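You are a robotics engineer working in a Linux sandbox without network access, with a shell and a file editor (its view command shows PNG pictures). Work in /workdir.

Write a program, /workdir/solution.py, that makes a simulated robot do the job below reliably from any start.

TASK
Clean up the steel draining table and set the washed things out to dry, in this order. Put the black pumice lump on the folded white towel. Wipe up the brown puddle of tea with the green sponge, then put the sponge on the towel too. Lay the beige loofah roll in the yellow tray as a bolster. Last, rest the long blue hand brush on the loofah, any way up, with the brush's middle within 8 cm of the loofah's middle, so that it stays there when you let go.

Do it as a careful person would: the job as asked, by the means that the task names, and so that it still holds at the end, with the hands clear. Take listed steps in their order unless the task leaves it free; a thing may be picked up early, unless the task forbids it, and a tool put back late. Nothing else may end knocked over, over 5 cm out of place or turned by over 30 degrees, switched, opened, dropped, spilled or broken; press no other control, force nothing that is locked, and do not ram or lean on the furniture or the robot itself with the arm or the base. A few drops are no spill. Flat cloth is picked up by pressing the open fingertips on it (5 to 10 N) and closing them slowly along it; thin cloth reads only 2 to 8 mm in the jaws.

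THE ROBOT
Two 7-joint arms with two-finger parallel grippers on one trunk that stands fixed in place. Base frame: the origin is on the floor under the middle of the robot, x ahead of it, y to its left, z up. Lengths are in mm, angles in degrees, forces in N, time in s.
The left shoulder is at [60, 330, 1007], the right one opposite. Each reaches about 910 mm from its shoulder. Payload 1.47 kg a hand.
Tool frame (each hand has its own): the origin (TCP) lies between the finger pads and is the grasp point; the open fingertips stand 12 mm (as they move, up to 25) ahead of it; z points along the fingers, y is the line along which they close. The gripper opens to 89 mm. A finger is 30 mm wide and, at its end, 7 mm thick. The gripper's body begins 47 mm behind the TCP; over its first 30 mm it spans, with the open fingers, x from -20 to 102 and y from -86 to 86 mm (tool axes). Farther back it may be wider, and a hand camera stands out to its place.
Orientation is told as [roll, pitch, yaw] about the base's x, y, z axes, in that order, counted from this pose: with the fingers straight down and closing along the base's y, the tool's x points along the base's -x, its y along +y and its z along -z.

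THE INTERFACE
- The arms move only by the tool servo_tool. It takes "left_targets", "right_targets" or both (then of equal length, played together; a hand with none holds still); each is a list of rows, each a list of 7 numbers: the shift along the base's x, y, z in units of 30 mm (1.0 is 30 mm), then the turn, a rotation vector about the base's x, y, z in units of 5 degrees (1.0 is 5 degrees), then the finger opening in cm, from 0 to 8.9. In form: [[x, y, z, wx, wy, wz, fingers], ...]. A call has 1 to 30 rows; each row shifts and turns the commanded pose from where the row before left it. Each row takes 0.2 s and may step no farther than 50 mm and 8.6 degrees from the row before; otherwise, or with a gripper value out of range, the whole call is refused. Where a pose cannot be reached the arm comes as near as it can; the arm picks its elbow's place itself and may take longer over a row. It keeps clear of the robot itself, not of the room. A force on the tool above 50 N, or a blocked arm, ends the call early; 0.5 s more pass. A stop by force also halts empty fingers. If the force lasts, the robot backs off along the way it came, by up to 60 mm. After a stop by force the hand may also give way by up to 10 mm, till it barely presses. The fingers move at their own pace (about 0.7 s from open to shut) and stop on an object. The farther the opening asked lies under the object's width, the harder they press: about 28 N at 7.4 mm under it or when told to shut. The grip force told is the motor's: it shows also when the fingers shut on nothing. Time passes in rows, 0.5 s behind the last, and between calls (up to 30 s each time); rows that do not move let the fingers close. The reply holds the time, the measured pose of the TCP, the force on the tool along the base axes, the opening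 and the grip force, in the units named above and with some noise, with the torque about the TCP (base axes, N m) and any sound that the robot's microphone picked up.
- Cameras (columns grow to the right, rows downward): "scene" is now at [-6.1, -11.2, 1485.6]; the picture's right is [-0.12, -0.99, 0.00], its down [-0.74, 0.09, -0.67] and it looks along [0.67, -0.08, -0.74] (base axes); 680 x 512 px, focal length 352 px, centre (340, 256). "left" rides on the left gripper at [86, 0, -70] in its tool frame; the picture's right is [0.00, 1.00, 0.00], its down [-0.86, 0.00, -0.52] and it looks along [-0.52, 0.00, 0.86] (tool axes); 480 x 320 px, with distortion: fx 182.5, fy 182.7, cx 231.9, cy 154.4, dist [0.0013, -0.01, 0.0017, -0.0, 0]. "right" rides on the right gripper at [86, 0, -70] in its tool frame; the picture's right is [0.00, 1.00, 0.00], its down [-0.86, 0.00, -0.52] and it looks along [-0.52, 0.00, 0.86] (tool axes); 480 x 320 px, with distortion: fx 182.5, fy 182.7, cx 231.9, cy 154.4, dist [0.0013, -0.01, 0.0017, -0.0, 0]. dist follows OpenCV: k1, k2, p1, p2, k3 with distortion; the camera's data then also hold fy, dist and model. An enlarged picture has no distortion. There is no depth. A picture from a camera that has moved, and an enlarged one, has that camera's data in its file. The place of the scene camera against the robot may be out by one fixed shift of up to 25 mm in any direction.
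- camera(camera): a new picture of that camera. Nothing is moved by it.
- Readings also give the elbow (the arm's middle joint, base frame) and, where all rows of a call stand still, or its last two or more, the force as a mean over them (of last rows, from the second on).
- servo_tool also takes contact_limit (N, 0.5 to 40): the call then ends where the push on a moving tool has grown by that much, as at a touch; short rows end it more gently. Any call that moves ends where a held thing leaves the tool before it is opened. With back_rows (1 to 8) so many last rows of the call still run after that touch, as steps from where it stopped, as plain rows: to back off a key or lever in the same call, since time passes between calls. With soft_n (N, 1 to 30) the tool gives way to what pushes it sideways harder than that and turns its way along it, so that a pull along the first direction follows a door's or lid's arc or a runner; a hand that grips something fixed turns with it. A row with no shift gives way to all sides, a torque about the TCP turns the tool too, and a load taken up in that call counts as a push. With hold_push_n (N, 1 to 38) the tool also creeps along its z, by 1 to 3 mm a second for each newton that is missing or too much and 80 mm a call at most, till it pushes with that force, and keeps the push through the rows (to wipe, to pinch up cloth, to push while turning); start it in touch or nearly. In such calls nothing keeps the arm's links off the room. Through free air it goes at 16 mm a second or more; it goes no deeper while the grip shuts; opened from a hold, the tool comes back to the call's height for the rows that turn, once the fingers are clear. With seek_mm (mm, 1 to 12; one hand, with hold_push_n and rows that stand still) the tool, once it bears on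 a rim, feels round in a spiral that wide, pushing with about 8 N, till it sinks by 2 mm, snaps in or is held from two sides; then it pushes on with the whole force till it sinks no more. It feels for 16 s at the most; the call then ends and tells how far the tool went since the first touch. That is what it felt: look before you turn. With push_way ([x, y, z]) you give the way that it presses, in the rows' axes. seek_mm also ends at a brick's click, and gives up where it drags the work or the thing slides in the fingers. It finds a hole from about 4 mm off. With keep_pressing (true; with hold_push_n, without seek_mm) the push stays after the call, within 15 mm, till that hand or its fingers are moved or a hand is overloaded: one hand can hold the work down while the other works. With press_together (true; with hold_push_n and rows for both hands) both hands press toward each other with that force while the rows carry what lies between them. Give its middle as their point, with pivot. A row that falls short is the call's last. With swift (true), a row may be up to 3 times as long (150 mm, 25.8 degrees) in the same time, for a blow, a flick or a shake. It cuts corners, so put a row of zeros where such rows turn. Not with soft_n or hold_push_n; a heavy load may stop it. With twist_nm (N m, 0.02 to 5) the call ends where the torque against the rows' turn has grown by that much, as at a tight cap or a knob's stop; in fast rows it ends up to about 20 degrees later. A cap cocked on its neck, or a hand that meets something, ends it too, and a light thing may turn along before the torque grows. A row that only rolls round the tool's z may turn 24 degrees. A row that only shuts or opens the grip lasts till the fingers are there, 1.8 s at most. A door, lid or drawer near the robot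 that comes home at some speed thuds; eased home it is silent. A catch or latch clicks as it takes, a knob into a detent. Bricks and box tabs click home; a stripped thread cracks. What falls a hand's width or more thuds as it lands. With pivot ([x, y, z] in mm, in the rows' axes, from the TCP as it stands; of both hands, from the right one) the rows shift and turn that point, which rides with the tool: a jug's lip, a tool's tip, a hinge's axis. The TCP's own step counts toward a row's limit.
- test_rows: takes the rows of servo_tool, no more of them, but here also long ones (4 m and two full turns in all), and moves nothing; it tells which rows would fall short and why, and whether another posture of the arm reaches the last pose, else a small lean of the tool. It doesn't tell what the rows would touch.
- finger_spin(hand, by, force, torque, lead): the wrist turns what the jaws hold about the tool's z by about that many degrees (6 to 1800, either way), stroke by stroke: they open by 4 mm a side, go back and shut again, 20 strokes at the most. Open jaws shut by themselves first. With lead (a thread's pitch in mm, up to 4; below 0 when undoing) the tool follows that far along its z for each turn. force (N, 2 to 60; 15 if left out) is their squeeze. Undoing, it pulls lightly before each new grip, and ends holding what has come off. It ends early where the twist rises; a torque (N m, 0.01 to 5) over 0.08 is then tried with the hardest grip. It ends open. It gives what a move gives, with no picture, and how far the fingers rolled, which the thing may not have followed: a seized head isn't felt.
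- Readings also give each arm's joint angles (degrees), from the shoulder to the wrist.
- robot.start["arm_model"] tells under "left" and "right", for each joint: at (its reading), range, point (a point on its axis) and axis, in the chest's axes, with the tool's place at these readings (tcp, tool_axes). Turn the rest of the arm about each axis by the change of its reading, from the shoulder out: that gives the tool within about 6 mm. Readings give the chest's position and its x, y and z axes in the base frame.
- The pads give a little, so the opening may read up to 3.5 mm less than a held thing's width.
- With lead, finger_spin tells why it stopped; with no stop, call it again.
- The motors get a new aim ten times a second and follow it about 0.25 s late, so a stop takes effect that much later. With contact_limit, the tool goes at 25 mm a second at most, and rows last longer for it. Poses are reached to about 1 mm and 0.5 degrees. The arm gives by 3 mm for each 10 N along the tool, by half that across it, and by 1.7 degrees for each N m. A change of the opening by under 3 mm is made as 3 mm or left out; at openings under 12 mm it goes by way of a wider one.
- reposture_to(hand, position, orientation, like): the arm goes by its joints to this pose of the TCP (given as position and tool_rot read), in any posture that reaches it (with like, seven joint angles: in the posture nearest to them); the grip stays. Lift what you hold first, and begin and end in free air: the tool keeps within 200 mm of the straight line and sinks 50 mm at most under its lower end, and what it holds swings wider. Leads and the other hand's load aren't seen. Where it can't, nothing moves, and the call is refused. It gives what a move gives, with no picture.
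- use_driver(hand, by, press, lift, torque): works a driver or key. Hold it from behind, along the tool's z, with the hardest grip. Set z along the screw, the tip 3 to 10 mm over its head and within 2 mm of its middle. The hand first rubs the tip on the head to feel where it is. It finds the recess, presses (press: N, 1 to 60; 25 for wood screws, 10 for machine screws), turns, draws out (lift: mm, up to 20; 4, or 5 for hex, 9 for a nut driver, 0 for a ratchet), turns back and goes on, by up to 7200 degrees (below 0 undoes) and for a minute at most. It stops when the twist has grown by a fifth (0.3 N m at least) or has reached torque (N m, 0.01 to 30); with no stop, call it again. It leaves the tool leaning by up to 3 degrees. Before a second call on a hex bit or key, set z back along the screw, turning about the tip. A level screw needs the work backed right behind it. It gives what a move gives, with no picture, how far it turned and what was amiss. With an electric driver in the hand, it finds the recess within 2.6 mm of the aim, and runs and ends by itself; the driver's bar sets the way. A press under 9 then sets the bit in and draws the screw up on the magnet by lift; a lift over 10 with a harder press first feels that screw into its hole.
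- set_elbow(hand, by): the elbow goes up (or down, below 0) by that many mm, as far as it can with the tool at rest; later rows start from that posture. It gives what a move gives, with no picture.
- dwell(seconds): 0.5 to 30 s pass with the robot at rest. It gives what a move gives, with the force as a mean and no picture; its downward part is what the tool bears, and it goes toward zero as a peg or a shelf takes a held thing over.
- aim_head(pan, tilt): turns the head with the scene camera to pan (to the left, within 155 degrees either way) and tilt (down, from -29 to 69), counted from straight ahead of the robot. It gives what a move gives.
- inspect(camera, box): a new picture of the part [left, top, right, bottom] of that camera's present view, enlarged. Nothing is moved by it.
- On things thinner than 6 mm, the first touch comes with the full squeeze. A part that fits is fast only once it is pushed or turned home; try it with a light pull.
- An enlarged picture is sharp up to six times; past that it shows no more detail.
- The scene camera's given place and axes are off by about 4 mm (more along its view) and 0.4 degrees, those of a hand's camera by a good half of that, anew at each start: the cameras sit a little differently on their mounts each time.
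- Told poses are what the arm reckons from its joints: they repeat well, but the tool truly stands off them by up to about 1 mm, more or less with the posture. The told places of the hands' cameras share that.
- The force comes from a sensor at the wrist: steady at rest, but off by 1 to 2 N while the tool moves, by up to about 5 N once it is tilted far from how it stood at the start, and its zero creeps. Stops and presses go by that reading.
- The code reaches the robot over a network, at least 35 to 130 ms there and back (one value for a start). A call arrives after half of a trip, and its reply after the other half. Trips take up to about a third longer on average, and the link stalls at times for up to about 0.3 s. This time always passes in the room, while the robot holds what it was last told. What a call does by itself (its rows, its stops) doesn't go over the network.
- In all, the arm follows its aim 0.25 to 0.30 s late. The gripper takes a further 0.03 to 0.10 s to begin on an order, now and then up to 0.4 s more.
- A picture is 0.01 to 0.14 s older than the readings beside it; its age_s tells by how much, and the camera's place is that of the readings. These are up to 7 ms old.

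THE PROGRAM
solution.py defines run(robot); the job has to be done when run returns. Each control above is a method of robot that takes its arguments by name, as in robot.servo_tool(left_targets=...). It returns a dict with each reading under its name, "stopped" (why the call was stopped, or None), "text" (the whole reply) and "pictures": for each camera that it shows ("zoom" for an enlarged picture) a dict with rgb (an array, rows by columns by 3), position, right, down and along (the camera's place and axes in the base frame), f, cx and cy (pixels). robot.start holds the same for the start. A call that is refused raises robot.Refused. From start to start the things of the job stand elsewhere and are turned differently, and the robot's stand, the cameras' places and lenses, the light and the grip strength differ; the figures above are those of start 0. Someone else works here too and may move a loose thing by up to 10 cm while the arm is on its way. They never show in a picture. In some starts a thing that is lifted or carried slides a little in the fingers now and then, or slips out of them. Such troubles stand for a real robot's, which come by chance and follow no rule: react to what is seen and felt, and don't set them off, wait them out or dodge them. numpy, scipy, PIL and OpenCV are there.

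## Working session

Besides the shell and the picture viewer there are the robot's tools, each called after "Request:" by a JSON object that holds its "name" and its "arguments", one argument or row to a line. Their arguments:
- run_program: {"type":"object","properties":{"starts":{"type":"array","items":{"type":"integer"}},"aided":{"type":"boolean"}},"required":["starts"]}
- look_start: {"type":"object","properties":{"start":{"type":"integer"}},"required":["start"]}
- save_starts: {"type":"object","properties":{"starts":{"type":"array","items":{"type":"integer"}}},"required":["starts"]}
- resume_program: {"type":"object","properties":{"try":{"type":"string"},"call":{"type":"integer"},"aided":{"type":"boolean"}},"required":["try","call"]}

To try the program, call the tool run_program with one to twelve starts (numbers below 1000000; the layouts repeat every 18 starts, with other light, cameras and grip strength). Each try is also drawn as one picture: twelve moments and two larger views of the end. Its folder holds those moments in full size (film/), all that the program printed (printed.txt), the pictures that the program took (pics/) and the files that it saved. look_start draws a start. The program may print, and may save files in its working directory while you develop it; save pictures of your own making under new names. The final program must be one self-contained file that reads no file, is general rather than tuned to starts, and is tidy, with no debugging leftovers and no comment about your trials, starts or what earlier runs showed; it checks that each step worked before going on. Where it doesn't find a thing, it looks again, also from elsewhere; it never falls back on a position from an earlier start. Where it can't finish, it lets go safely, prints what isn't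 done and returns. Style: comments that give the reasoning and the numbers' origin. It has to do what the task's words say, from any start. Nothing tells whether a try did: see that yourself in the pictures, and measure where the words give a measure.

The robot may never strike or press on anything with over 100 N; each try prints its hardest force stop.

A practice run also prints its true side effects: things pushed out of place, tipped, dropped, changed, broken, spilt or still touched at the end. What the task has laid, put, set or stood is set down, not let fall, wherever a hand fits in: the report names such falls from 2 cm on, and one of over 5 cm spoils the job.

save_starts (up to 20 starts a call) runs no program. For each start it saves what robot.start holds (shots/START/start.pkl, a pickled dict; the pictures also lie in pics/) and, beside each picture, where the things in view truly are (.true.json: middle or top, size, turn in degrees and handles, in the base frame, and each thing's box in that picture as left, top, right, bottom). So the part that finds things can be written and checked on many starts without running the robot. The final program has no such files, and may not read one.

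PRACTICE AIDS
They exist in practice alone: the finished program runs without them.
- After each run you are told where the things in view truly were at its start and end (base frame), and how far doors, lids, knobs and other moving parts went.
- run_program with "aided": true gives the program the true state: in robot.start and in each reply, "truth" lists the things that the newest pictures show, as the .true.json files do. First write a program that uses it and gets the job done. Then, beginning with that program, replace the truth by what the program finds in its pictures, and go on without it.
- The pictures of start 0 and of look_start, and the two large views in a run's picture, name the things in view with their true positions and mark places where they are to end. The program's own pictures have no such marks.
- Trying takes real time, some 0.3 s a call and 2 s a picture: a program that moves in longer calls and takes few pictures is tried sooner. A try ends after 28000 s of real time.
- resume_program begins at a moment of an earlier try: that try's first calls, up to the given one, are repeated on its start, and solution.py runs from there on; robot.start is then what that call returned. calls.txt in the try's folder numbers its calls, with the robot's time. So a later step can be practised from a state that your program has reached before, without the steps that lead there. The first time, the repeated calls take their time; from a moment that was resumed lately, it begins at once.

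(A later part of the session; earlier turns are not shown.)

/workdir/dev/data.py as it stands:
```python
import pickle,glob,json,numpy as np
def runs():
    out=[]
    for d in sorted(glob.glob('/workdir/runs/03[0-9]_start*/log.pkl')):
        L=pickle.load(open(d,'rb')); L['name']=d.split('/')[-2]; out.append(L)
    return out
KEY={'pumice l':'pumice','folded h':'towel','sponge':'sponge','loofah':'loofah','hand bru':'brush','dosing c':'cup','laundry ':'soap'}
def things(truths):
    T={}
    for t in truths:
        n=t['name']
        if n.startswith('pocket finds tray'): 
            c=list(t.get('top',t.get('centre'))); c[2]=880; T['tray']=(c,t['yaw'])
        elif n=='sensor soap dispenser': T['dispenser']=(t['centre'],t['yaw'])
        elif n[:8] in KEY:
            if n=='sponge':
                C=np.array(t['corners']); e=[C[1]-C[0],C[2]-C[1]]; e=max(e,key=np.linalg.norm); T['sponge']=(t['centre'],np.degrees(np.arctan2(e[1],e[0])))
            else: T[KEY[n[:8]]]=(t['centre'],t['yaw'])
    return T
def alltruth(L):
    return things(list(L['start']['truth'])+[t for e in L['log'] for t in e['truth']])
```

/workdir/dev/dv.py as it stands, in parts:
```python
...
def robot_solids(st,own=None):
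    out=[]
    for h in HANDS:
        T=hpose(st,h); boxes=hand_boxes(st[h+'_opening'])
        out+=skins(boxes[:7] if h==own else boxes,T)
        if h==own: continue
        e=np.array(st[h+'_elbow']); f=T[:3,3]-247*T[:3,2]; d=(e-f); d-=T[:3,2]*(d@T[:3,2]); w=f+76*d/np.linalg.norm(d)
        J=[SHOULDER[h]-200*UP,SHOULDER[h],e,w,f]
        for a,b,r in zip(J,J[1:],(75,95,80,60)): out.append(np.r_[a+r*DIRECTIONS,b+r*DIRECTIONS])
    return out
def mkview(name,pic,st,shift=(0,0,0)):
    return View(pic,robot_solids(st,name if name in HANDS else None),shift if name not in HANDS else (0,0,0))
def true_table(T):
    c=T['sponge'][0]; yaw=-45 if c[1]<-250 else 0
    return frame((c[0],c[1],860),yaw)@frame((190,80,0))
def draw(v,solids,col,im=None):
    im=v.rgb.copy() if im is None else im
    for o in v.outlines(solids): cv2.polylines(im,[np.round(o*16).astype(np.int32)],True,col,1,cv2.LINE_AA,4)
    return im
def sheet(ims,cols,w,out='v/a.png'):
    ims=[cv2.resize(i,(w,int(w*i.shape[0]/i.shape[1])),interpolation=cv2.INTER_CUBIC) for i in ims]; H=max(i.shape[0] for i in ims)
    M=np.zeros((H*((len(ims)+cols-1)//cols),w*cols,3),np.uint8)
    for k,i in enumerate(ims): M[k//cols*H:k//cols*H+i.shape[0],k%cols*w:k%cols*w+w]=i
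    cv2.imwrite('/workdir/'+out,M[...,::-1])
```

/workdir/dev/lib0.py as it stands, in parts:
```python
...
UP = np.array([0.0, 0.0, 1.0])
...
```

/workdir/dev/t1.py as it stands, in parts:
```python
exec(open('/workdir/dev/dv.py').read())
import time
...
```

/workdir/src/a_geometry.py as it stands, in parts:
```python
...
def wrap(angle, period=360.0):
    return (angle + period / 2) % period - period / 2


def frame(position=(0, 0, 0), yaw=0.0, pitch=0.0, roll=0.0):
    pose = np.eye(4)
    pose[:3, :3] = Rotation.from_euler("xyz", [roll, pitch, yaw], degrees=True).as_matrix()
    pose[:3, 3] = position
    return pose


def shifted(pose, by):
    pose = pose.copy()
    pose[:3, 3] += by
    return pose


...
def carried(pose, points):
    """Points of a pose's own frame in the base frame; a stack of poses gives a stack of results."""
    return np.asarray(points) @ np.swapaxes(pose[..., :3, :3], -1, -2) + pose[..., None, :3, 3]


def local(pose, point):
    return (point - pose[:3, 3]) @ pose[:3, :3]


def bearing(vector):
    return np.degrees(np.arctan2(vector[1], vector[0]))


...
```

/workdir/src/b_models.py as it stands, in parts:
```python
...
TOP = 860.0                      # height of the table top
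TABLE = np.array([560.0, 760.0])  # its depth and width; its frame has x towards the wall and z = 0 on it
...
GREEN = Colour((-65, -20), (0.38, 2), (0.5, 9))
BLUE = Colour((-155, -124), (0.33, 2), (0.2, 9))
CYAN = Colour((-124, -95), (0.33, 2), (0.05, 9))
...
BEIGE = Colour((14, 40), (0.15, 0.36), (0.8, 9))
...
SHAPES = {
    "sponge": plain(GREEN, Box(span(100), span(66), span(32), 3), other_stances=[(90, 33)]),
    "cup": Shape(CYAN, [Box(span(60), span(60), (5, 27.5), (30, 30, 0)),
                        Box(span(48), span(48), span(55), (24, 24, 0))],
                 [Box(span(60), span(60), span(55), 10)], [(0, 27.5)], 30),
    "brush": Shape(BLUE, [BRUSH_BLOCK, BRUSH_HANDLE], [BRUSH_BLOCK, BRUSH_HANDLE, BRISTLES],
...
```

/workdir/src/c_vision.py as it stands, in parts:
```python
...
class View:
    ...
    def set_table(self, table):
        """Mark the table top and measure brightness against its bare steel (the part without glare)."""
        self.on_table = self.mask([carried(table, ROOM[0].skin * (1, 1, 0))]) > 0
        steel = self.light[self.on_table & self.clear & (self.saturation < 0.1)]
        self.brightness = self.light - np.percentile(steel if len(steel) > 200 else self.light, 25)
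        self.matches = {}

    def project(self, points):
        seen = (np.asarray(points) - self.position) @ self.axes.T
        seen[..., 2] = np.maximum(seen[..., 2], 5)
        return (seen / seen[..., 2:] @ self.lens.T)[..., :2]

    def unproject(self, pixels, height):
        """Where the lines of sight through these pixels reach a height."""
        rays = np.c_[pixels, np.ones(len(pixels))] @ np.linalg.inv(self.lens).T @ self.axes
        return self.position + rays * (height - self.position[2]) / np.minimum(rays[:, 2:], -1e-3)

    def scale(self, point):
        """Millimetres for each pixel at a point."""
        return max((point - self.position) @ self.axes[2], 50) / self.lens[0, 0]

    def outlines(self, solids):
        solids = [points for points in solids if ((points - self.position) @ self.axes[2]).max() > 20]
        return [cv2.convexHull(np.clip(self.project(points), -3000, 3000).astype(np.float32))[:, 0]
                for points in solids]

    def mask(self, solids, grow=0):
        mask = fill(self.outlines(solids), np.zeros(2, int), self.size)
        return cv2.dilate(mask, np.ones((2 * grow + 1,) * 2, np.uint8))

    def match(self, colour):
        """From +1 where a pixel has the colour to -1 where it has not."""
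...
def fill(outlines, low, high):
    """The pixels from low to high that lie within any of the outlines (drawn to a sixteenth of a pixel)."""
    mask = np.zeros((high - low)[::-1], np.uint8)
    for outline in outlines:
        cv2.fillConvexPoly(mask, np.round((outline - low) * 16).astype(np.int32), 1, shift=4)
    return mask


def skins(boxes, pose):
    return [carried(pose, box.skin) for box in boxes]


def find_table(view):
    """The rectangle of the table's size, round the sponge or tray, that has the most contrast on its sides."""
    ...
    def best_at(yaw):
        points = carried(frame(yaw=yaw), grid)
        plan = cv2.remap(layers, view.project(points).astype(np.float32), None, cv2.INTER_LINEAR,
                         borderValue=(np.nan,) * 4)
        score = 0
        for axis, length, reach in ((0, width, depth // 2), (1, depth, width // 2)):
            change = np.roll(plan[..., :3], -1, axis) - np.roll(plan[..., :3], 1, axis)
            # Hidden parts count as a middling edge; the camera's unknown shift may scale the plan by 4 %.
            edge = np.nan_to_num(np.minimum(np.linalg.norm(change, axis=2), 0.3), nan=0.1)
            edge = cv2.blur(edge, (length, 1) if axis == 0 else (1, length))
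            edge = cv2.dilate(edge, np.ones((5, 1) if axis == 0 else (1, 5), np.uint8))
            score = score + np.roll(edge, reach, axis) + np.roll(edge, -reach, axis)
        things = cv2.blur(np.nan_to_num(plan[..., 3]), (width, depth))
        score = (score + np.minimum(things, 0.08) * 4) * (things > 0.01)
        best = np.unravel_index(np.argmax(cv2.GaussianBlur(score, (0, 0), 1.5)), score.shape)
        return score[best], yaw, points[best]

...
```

View /workdir/v/a.png

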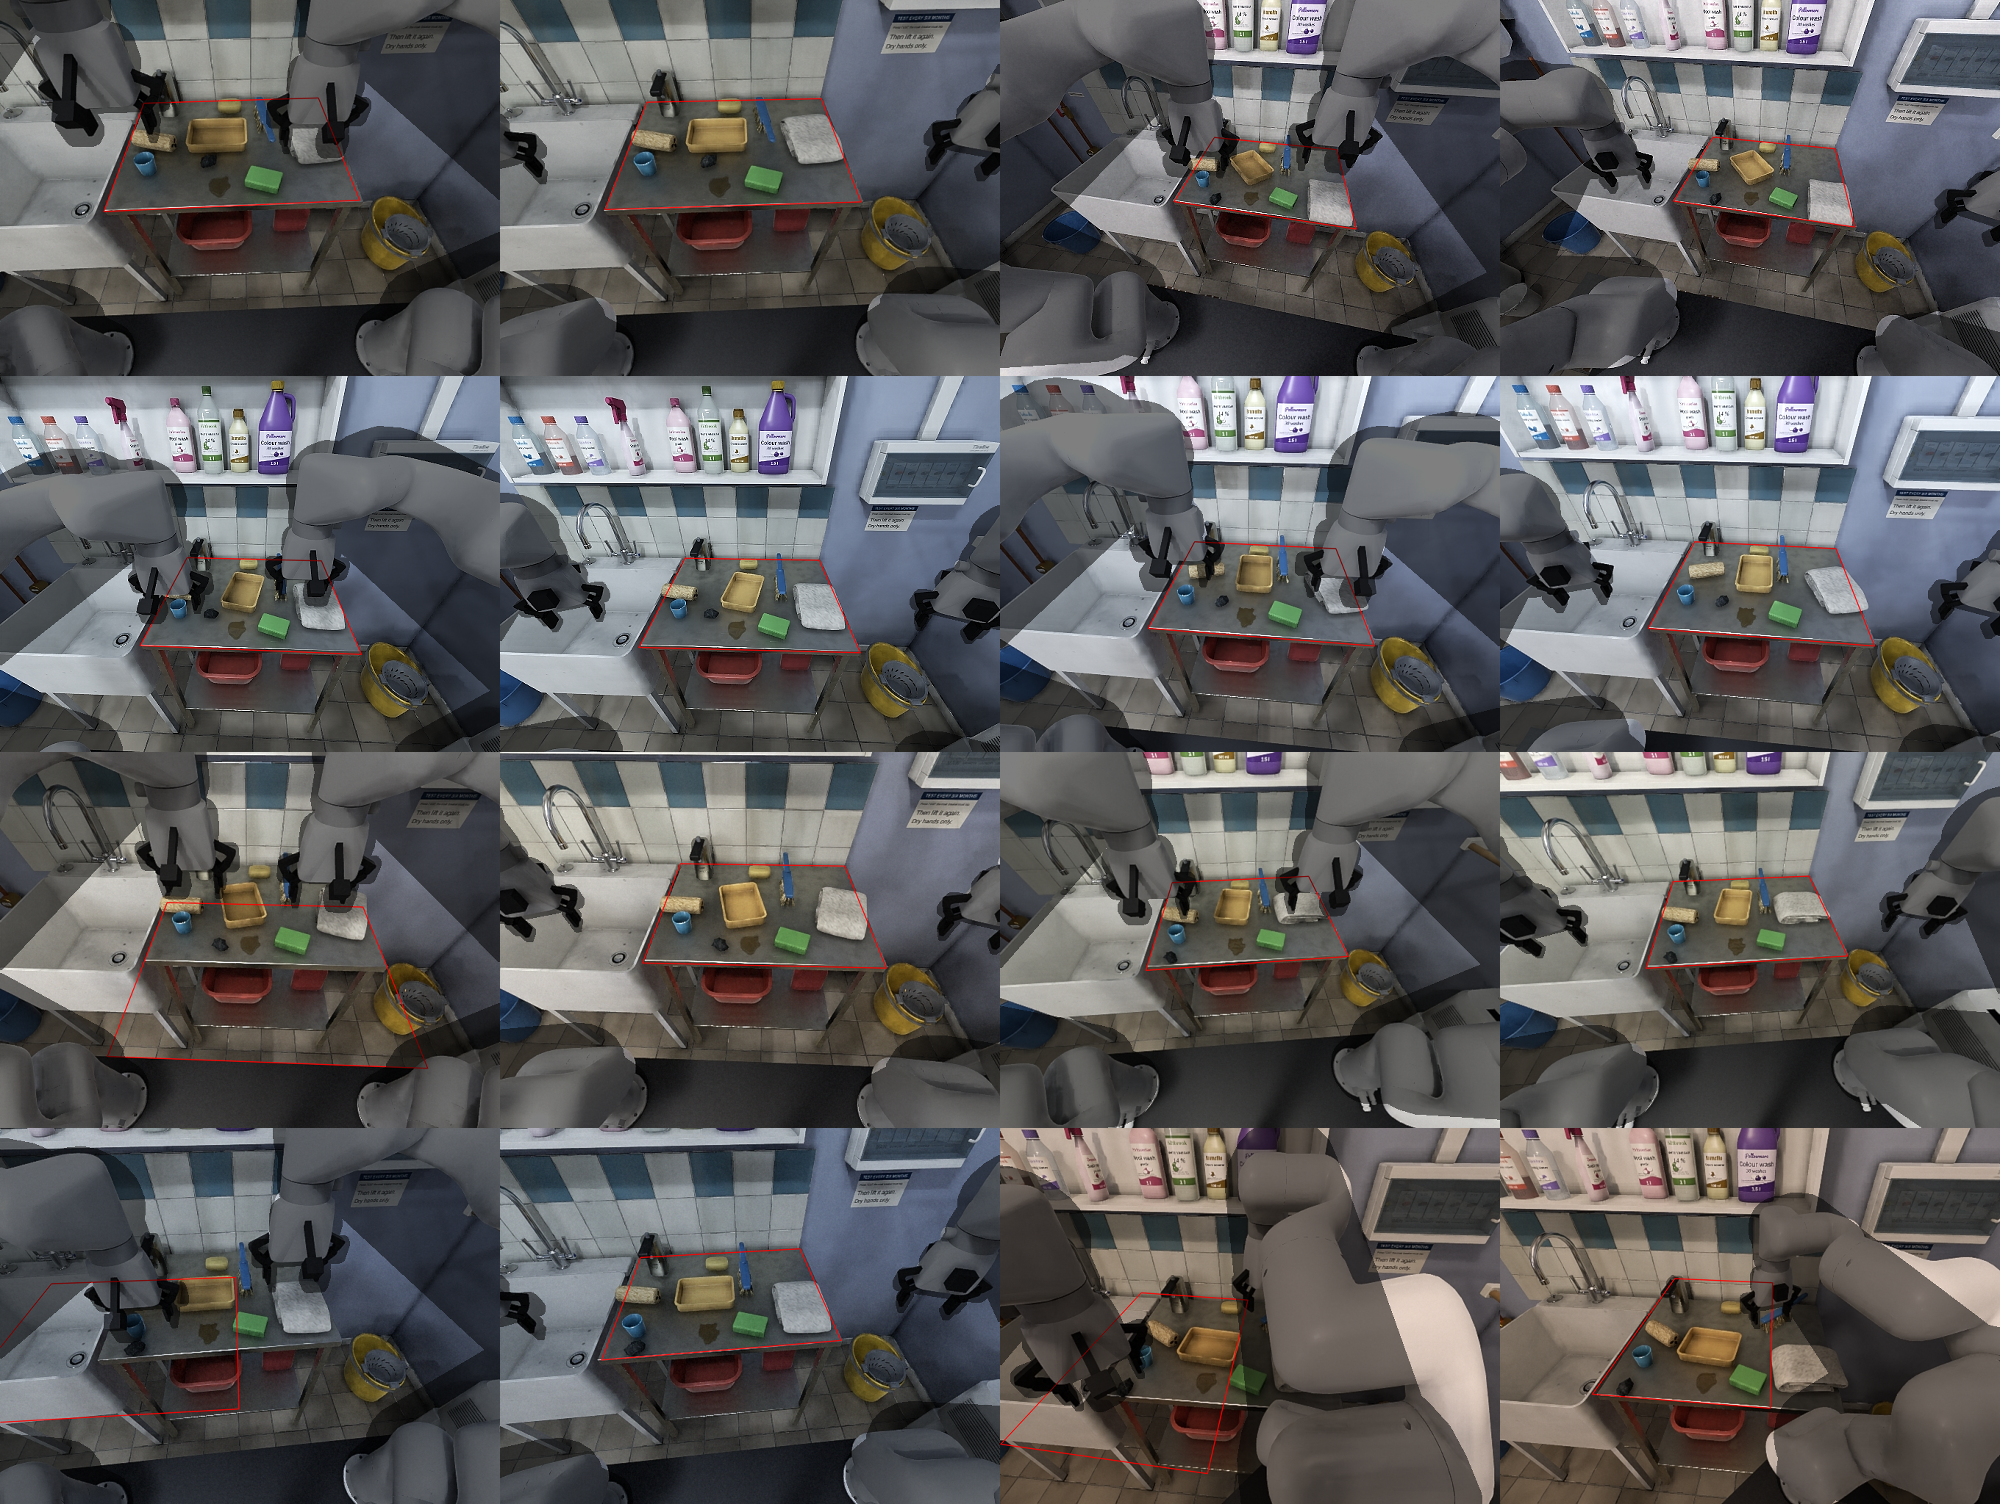

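```bash
cd /workdir && python - <<'E'
s=open('src/c_vision.py').read()
s=s.replace("""        return [cv2.convexHull(np.clip(self.project(points), -3000, 3000).astype(np.float32))[:, 0]
                for points in solids]""","""        return [cv2.convexHull(self.project(points).astype(np.float32))[:, 0] for points in solids]""")
s=s.replace("np.maximum(seen[..., 2], 5)","np.maximum(seen[..., 2], 15)")
s=s.replace("""        score = (score + np.minimum(things, 0.08) * 4) * (things > 0.01)
""","""        facing = (grid[..., 0] > TABLE[0] / 2) & (np.abs(grid[..., 1]) < TABLE[1] / 2)   # robot at its front
        score = (score + np.minimum(things, 0.08) * 4) * (things > 0.01) * facing
""")
s+='''# fit: how much of the outline's visible area has the thing's colour, from -1 to 1.
# seen: how much of the outline is visible, summed over the views.
Sighting = namedtuple("Sighting", "pose fit seen")
ON_THE_FLAT = ("x", "y", "yaw")


class Fitter:
    """Lays a thing's outline over the pixels of its colour in several views at once."""

    def __init__(self, name, views, others):
        """others are the known poses of other things, which account for pixels of a like colour."""
        self.shape, self.views, self.evidence = SHAPES[name], views, []
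        for view in views:
            evidence = view.match(self.shape.colour).copy()
            # What may stand in front of the thing says nothing about it.
            for cover in {GREEN, BLUE, CYAN} | ({BEIGE} if name == "tray" else set()):
                if cover != self.shape.colour:
                    evidence[(view.match(cover) > 0) & (evidence < 0)] = 0
            alike = {"loofah": ["brush"], "tray": ["brush"], "pumice": ["dispenser"], "towel": ["pumice"]}
            for other in set(alike.get(name, [])) & set(others):
                evidence[view.mask(skins(SHAPES[other].solid, others[other]), grow=2) > 0] = 0
            if name in ("towel", "pumice"):      # off the table there are white tiles and dark corners
                evidence[~view.on_table & (evidence > 0)] = 0
            evidence[~view.clear] = 0
            self.evidence.append(evidence)

    def sums(self, pose):
        """For each view: the evidence within the outline, the pixels with any, and the outline's area."""
        solids, result = skins(self.shape.painted, pose), np.zeros((len(self.views), 3))
        for row, view, evidence in zip(result, self.views, self.evidence):
            outlines = view.outlines(solids)
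            if outlines:
                corners = np.vstack(outlines)
                low = np.clip(corners.min(0), 0, view.size).astype(int)
                high = np.clip(corners.max(0) + 2, 0, view.size).astype(int)
                row[2] = sum(map(cv2.contourArea, outlines))
                if (high > low).all():
                    inside = evidence[low[1]:high[1], low[0]:high[0]][fill(outlines, low, high) > 0]
                    row[:2] = inside.sum(), np.count_nonzero(inside)
        return result

    def weights(self, pose):
        """Square millimetres for each pixel, so that near and far views count alike."""
        return np.array([view.scale(pose[:3, 3]) ** 2 for view in self.views])

    def score(self, pose):
        return self.sums(pose)[:, 0] @ self.weights(pose)

    def judge(self, pose):
        sums = self.sums(pose)
        evidence, visible, _ = self.weights(pose) @ sums
        return Sighting(pose, evidence / max(visible, 1), np.minimum(sums[:, 1] / np.maximum(sums[:, 2], 1), 1).sum())

    def refine(self, pose, free=ON_THE_FLAT, axes=np.eye(3), step=8.0):
        """Pattern search in the free ones of x, y, z, roll, pitch and yaw, about the given axes."""
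        weights = self.weights(pose)
        reach = max(np.abs(box.skin).max() for box in self.shape.painted)
        best = self.sums(pose)[:, 0] @ weights
        while step > 0.3:
            before = best
            for way, sign in product(free, (1, -1)):
                index = ("x", "y", "z", "roll", "pitch", "yaw").index(way)
                move, trial = axes[:, index % 3] * sign * step, pose.copy()
                if index < 3:
                    trial[:3, 3] += move
                else:       # a turn that moves the thing's ends by the step
                    trial[:3, :3] = cv2.Rodrigues(move / reach)[0] @ pose[:3, :3]
                score = self.sums(trial)[:, 0] @ weights
                if score > best + 2 * step:      # a slight price on moving keeps hidden ends where they were
                    pose, best = trial, score
            if best == before:
                step /= 2
        return self.judge(pose)

    def search(self, floor):
        """Try every stance and turn at the strongest patches of the colour. floor(point) is the height
        of what a thing would lie on there, or None off the table."""
        size = np.median(self.shape.painted[0].half)
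        starts = []
        for view, evidence in zip(self.views, self.evidence):
            sigma = max(0.6 * size / view.scale(view.unproject([view.size / 2], TOP)[0]), 2)
            patches = cv2.GaussianBlur(np.maximum(evidence, 0), (0, 0), sigma)
            peaks = np.argwhere((patches == cv2.dilate(patches, np.ones((9, 9), np.uint8))) & (patches > 0.12))
            spots = []
            for pixel in sorted(peaks, key=lambda p: -patches[tuple(p)])[:40]:
                lift = self.shape.stances[0][1] + self.shape.painted[0].middle[2]
                level = floor(view.unproject([pixel[::-1]], TOP + lift + 25)[0])
                if level is not None:
                    spots.append((pixel[::-1], level))
            for (pixel, level), (roll, height) in product(spots[:5], self.shape.stances):
                trials = []
                for yaw in range(0, self.shape.period, 15):
                    pose = frame((0, 0, level + height), yaw, 0, roll)
                    patch = carried(pose, [self.shape.painted[0].middle])[0]
                    trials.append(shifted(pose, view.unproject([pixel], patch[2])[0] - patch))
                starts += sorted(((self.score(pose), pose) for pose in trials), key=lambda s: -s[0])[:2]
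        starts.sort(key=lambda s: -s[0])
        found = [self.refine(pose, step=16) for _, pose in starts[:4 * len(self.shape.stances)]]
        return max(found, key=lambda sighting: self.score(sighting.pose), default=None)


'''
open('src/c_vision.py','w').write(s)
s=open('src/b_models.py').read()
s+='''def arm_solids(model, angles, chest):
    """The arm's links as capsules, from the robot's own model of its joints."""
    moved, points, axes = chest, [], []
    for point, axis, at, angle in zip(model["point"], model["axis"], model["at"], angles):
        points.append(carried(moved, [point])[0])
        axes.append(moved[:3, :3] @ axis)
        turn = np.eye(4)
        turn[:3, :3] = Rotation.from_rotvec(np.multiply(axis, angle - at), degrees=True).as_matrix()
        moved = moved @ shifted(turn, point - turn[:3, :3] @ point)
    forearm = points[4] + axes[4] * ((points[3] - points[4]) @ axes[4])     # it leaves the elbow sideways
    wrist = points[6] + axes[6] * ((points[4] - points[6]) @ axes[6])
    chain = [points[1] - 200 * UP, points[1], points[2], points[3], forearm, points[4], wrist]
    return [np.r_[a + radius * DIRECTIONS, b + radius * DIRECTIONS]
            for a, b, radius in zip(chain, chain[1:], (85, 85, 80, 75, 72, 62))]


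'''
open('src/b_models.py','w').write(s)
s=open('dev/dv.py').read()
a=s.index("        e=np.array(st[h+'_elbow'])"); b=s.index("    return out")
s=s[:a]+"        out+=arm_solids(MODEL[0][h],st[h+'_joint angles'],frame(st['chest position']))\n"+s[b:]+"\nMODEL=[data.runs()[0]['start']['arm_model']]\n"
open('dev/dv.py','w').write(s)
E
cat > dev/t2.py <<'E'
exec(open('/workdir/dev/dv.py').read())
import time
ims=[]; np.set_printoptions(suppress=True,linewidth=200)
def floor_of(W):
    return lambda p: TOP if (np.abs(local(W,p)[:2])<TABLE/2+30).all() else None
err={}
for L in data.runs():
    if L['name']<'031': continue
    T=data.alltruth(L); W=true_table(T)
    v=mkview('scene',L['log'][0]['pic'],L['log'][0]['state']); F,s=find_table(v)
    print(L['name'],local(W,F[:3,3])[:2].round(),bearing(F[:3,0]))
    for e in L['log'][1:]:
        v=mkview(e['name'],e['pic'],e['state']); v.set_table(F if e['name']=='zoom' else W); K={}; im=v.rgb.copy(); out=[]; t=time.time()
        for n in SHAPES:
            r=Fitter(n,[v],K).search(floor_of(W))
            if r is None: continue
            ok=r.fit>.5 and r.seen>.4
            if ok: K[n]=r.pose; im=draw(v,skins(SHAPES[n].painted,r.pose),(255,0,0),im)
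            if n in T and (ok or e['name']=='zoom'):
                d=r.pose[:3,3]-T[n][0]; dy=wrap(bearing(r.pose[:3,0])-T[n][1]-(90 if n=='dispenser' else 0),SHAPES[n].period)
                out.append('%s(%.0f,%.0f,%.0f %.2f/%.1f)'%(n[:3],d[0],d[1],dy if n not in('cup','pumice') else 0,r.fit,r.seen))
        print('  ',e['name'][0],' '.join(out),'%.1fs'%(time.time()-t)); im[~v.clear]//=2; ims.append(im)
sheet(ims[:12],3,660); sheet(ims[12:24],3,660,'v/b.png')
E
python dev/t2.py
```

```text
031_start23 [10. 22.] 0.0
   z spo(7,6,-1 1.00/1.0) cup(9,13,0 0.80/0.6) bru(64,-4,-2 0.84/0.9) tra(10,10,-2 0.95/1.0) soa(17,9,-2 0.25/1.0) dis(15,12,1 0.77/1.0) tow(6,3,-3 0.79/1.0) loo(16,12,1 0.82/1.0) pum(-8,1,0 0.85/1.0) 0.4s
   l spo(-5,1,2 0.86/0.8) bru(-5,-21,-1 0.95/0.5) tra(-4,-1,-1 0.91/1.0) dis(-356,-148,65 0.83/1.0) tow(-72,465,-89 0.67/0.9) loo(-2,0,1 0.87/1.0) pum(2,-0,0 0.79/1.0) 0.3s
   r spo(-8,3,2 0.68/0.6) bru(-98,-5,-179 0.56/0.8) tra(0,7,-1 0.86/1.0) dis(-371,-496,-90 0.80/1.0) tow(-16,36,-82 0.82/1.0) pum(8,-12,0 0.97/1.0) 0.3s
031_start24 [16. 10.] -0.5
   z spo(10,-1,-1 1.00/1.0) cup(14,6,0 0.83/0.6) bru(81,-30,4 0.85/1.0) tra(14,1,2 0.99/1.0) soa(15,-1,-2 0.85/1.0) dis(19,3,1 0.73/1.0) tow(11,-8,-3 0.81/1.0) loo(18,6,2 0.82/1.0) pum(8,-10,0 0.76/1.0) 0.4s
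   l spo(3,7,3 0.88/0.9) bru(-14,-15,1 0.92/0.8) tra(4,2,0 0.98/1.0) dis(-415,170,-52 0.83/0.8) tow(-165,453,-42 0.79/0.9) loo(2,0,1 0.69/1.0) pum(8,4,0 0.67/1.0) 0.4s
   r spo(-8,2,1 0.67/0.6) bru(-10,13,-3 0.91/0.8) tra(0,8,0 0.94/0.9) dis(-379,-495,-90 0.77/1.0) tow(-56,40,-45 0.84/1.0) pum(226,24,0 0.89/1.0) 0.3s
031_start25 [20.  8.] 0.0
   z spo(17,-8,-4 1.00/1.0) cup(21,2,0 0.79/0.6) bru(83,-12,-0 0.92/0.9) tra(28,-3,-1 0.93/1.0) soa(29,-5,2 0.86/1.0) dis(33,3,1 0.84/1.0) tow(14,-5,0 0.72/1.0) loo(27,7,2 0.85/1.0) pum(7,-5,0 0.62/1.0) 0.3s
   l spo(1,-5,0 0.83/1.0) tra(1,-5,0 0.97/1.0) dis(-392,-140,-74 0.60/1.0) tow(-13,414,58 0.57/0.9) loo(-2,-8,1 0.67/1.0) 0.3s
   r spo(-4,-1,-5 0.71/0.7) bru(3,20,0 0.96/0.4) tra(-3,8,5 0.92/0.5) dis(-220,-670,68 0.83/1.0) tow(10,42,89 0.65/1.0) pum(318,-305,0 0.89/1.0) 0.3s
031_start26 [ 4. 16.] 0.5
   z spo(6,2,-1 1.00/1.0) cup(5,5,0 0.78/0.6) bru(58,-8,-1 0.88/1.0) tra(7,5,-1 0.95/1.0) soa(9,4,4 0.79/1.0) dis(7,5,1 0.78/1.0) tow(6,-1,-3 0.78/1.0) loo(9,5,3 0.76/1.0) pum(-4,-3,0 0.81/1.0) 0.3s
   l spo(0,3,2 0.84/0.9) bru(3,-21,-0 0.95/0.6) tra(2,-4,-1 0.95/1.0) dis(-354,-147,66 0.84/1.0) tow(-91,461,-36 0.69/0.9) loo(-0,1,1 0.69/1.0) pum(287,161,0 0.77/0.6) 0.4s
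   r spo(-12,9,6 0.68/0.6) bru(-0,15,2 0.95/0.7) tra(-0,8,-1 0.90/1.0) dis(-370,-492,90 0.78/1.0) tow(-29,44,-63 0.72/1.0) pum(2,1,0 0.90/1.0) 0.4s
031_start27 [10. -2.] -1.0
   z spo(9,-13,-2 1.00/1.0) cup(14,-8,0 0.77/0.6) bru(63,-24,-2 0.88/0.9) tra(12,-13,-1 0.92/1.0) soa(-486,-448,31 0.64/0.8) dis(18,-12,1 0.77/1.0) tow(7,-18,-4 0.67/0.9) loo(21,-9,-2 0.75/1.0) pum(9,-19,0 0.75/1.0) 0.3s
   l spo(4,2,1 0.81/1.0) bru(4,-47,-1 0.96/0.6) tra(5,-3,-1 0.93/1.0) dis(-350,-88,-71 0.66/1.0) tow(-113,470,-40 0.72/0.9) loo(2,-0,-0 0.75/1.0) pum(281,167,0 0.88/1.0) 0.3s
   r spo(-10,5,4 0.66/0.6) bru(5,15,-1 0.99/0.6) tra(1,2,-1 0.84/0.9) dis(-195,-637,66 0.77/1.0) tow(-35,58,-82 0.70/1.0) pum(7,-8,0 0.97/1.0) 0.4s
031_start29 [ 4. 18.] 0.5
   z spo(4,0,-2 1.00/1.0) cup(5,3,0 0.80/0.6) bru(60,-9,-1 0.83/0.9) tra(-0,2,-0 0.94/1.0) soa(5,3,1 0.77/1.0) dis(5,2,3 0.71/1.0) tow(4,-1,-4 0.73/1.0) loo(9,5,3 0.77/1.0) pum(1,1,0 0.60/1.0) 0.3s
   l spo(1,1,1 0.84/1.0) bru(-2,-18,178 0.97/0.4) tra(2,-1,1 0.93/1.0) dis(-352,-97,66 0.81/1.0) tow(-123,519,-54 0.68/0.8) loo(-0,3,1 0.67/1.0) pum(358,148,0 0.90/0.8) 0.4s
   r spo(-6,5,-1 0.68/1.0) bru(4,11,0 0.97/0.6) tra(-0,10,0 0.90/1.0) dis(-369,-443,89 0.83/1.0) tow(-32,53,-43 0.72/1.0) pum(4,1,0 0.93/1.0) 0.4s
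031_start30 [ 4. 12.] 0.5
   z spo(5,-4,-1 1.00/1.0) cup(6,0,0 0.83/0.6) bru(63,-13,-1 0.84/0.9) tra(-1,2,1 0.86/1.0) soa(14,-2,-2 0.62/1.0) dis(5,1,2 0.75/1.0) tow(12,-7,1 0.59/1.0) loo(8,2,3 0.82/1.0) pum(-2,-4,0 0.83/1.0) 0.3s
   l spo(-2,-3,0 0.74/1.0) bru(6,-20,-1 0.92/0.5) tra(-2,-6,-2 0.84/1.0) dis(-332,-104,76 0.70/0.8) tow(-144,471,6 0.67/1.0) loo(-2,-5,1 0.56/1.0) pum(378,-3,0 1.00/1.0) 0.4s
   r spo(-4,-1,-1 0.65/1.0) bru(9,7,0 0.97/0.6) tra(-0,1,0 0.78/1.0) dis(-187,-603,67 0.71/1.0) tow(-43,47,46 0.77/1.0) pum(5,-14,0 0.99/1.0) 0.3s
031_start31 [22. 16.] 0.0
   z spo(16,6,-4 1.00/1.0) cup(19,19,0 0.84/0.6) bru(74,0,-1 0.94/0.9) tra(22,12,2 0.95/1.0) soa(34,8,0 0.86/1.0) dis(33,20,1 0.81/1.0) tow(11,1,-3 0.86/1.0) loo(27,21,1 0.83/1.0) pum(8,7,0 0.78/1.0) 0.3s
   l spo(0,7,-0 0.87/0.9) bru(-4,-7,1 0.97/0.7) tra(-0,3,-0 0.96/1.0) soa(-1,3,4 0.85/0.4) tow(-40,474,31 0.67/0.9) loo(-0,-2,-0 0.68/1.0) pum(375,61,0 1.00/1.0) 0.4s
   r spo(-4,4,2 0.72/0.6) bru(-2,18,1 0.92/0.7) tra(1,2,1 0.95/0.9) soa(1,1,-5 0.76/0.4) dis(-160,-636,67 0.70/1.0) tow(10,45,78 0.90/1.0) pum(9,-13,0 0.93/0.7) 0.4s
031_start46 [ 9. 20.] -45.00000000000001
   z spo(8,-3,0 1.00/1.0) cup(12,0,0 0.78/0.6) bru(28,-47,0 0.88/1.0) tra(9,4,-2 0.91/1.0) soa(17,-6,0 0.83/1.0) tow(12,-6,0 0.63/0.9) loo(21,-1,3 0.67/1.0) pum(0,-2,0 0.70/1.0) 0.3s
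   l spo(-2,0,-1 0.92/1.0) cup(0,2,0 0.53/0.6) tra(2,1,-1 0.98/0.6) pum(1,-3,0 0.75/1.0) 0.2s
   r bru(13,5,-2 0.92/0.4) tra(4,3,-2 0.93/0.8) tow(93,92,49 0.57/0.8) 0.3s
```

View /workdir/v/b.png

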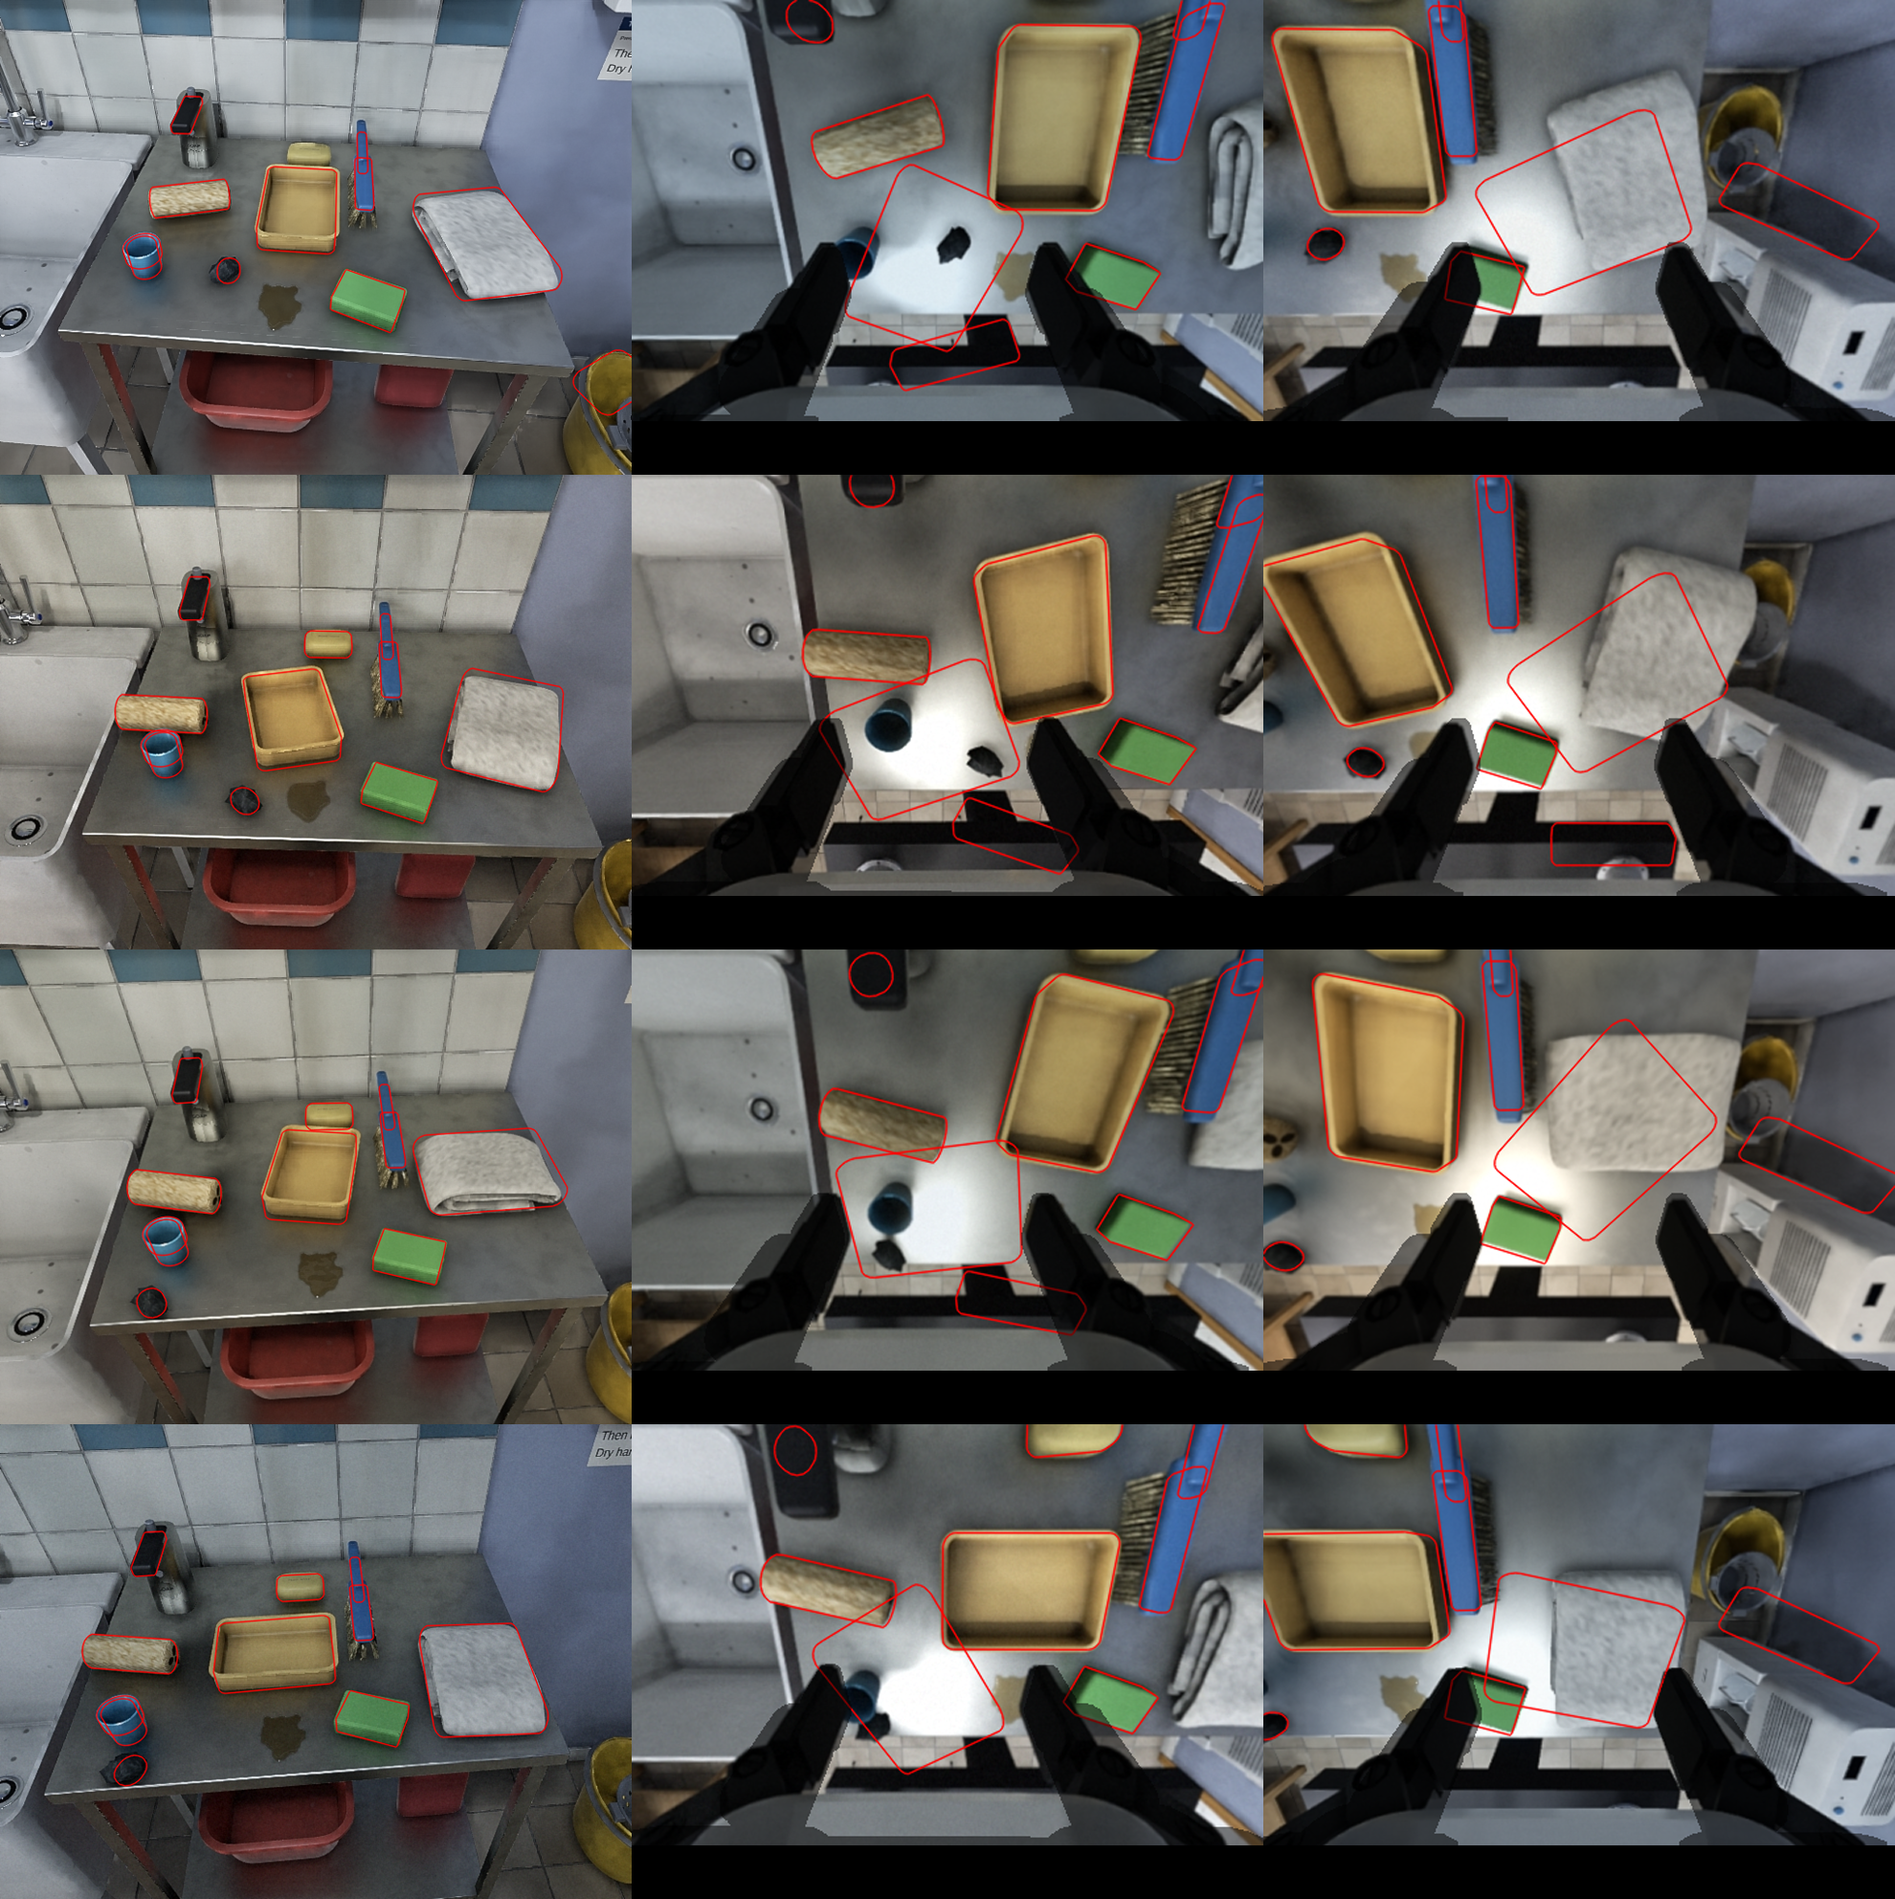

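```bash
cd /workdir && cat > dev/t3.py <<'E'
exec(open('/workdir/dev/dv.py').read())
ims=[]
def crop(v,c,mm,sol=None):
    uv=v.project(c); r=mm/v.scale(np.array(c)); k=120/r
    M=np.array([[k,0,120-k*uv[0]],[0,k,120-k*uv[1]]]); im=cv2.warpAffine(v.rgb,M,(240,240),flags=cv2.INTER_CUBIC)
    if sol is not None:
        for o in v.outlines(sol): cv2.polylines(im,[np.round(((o-uv)*k+120)*16).astype(np.int32)],True,(255,0,0),1,cv2.LINE_AA,4)
    return im
R=[L for L in data.runs() if L['name']>'031'][:8]
for n,k,mm in (('pumice',1,45),('pumice',2,45),('cup',1,55),('tray',2,140),('tray',1,140),('loofah',2,95),('towel',1,150)):
  for L in R:
    T=data.alltruth(L); W=true_table(T); e=L['log'][k]
    v=mkview(e['name'],e['pic'],e['state']); v.set_table(W)
    P=frame(T[n][0],T[n][1])
    if k==1:
        s=Fitter('sponge',[v],{}).search(lambda p:TOP).pose[:3,3]-T['sponge'][0]; P=shifted(P,s)
    ims.append(crop(v,P[:3,3],mm,skins(SHAPES[n].painted,P)))
sheet(ims,8,240)
E
python dev/t3.py
```

```text
(no output)
```

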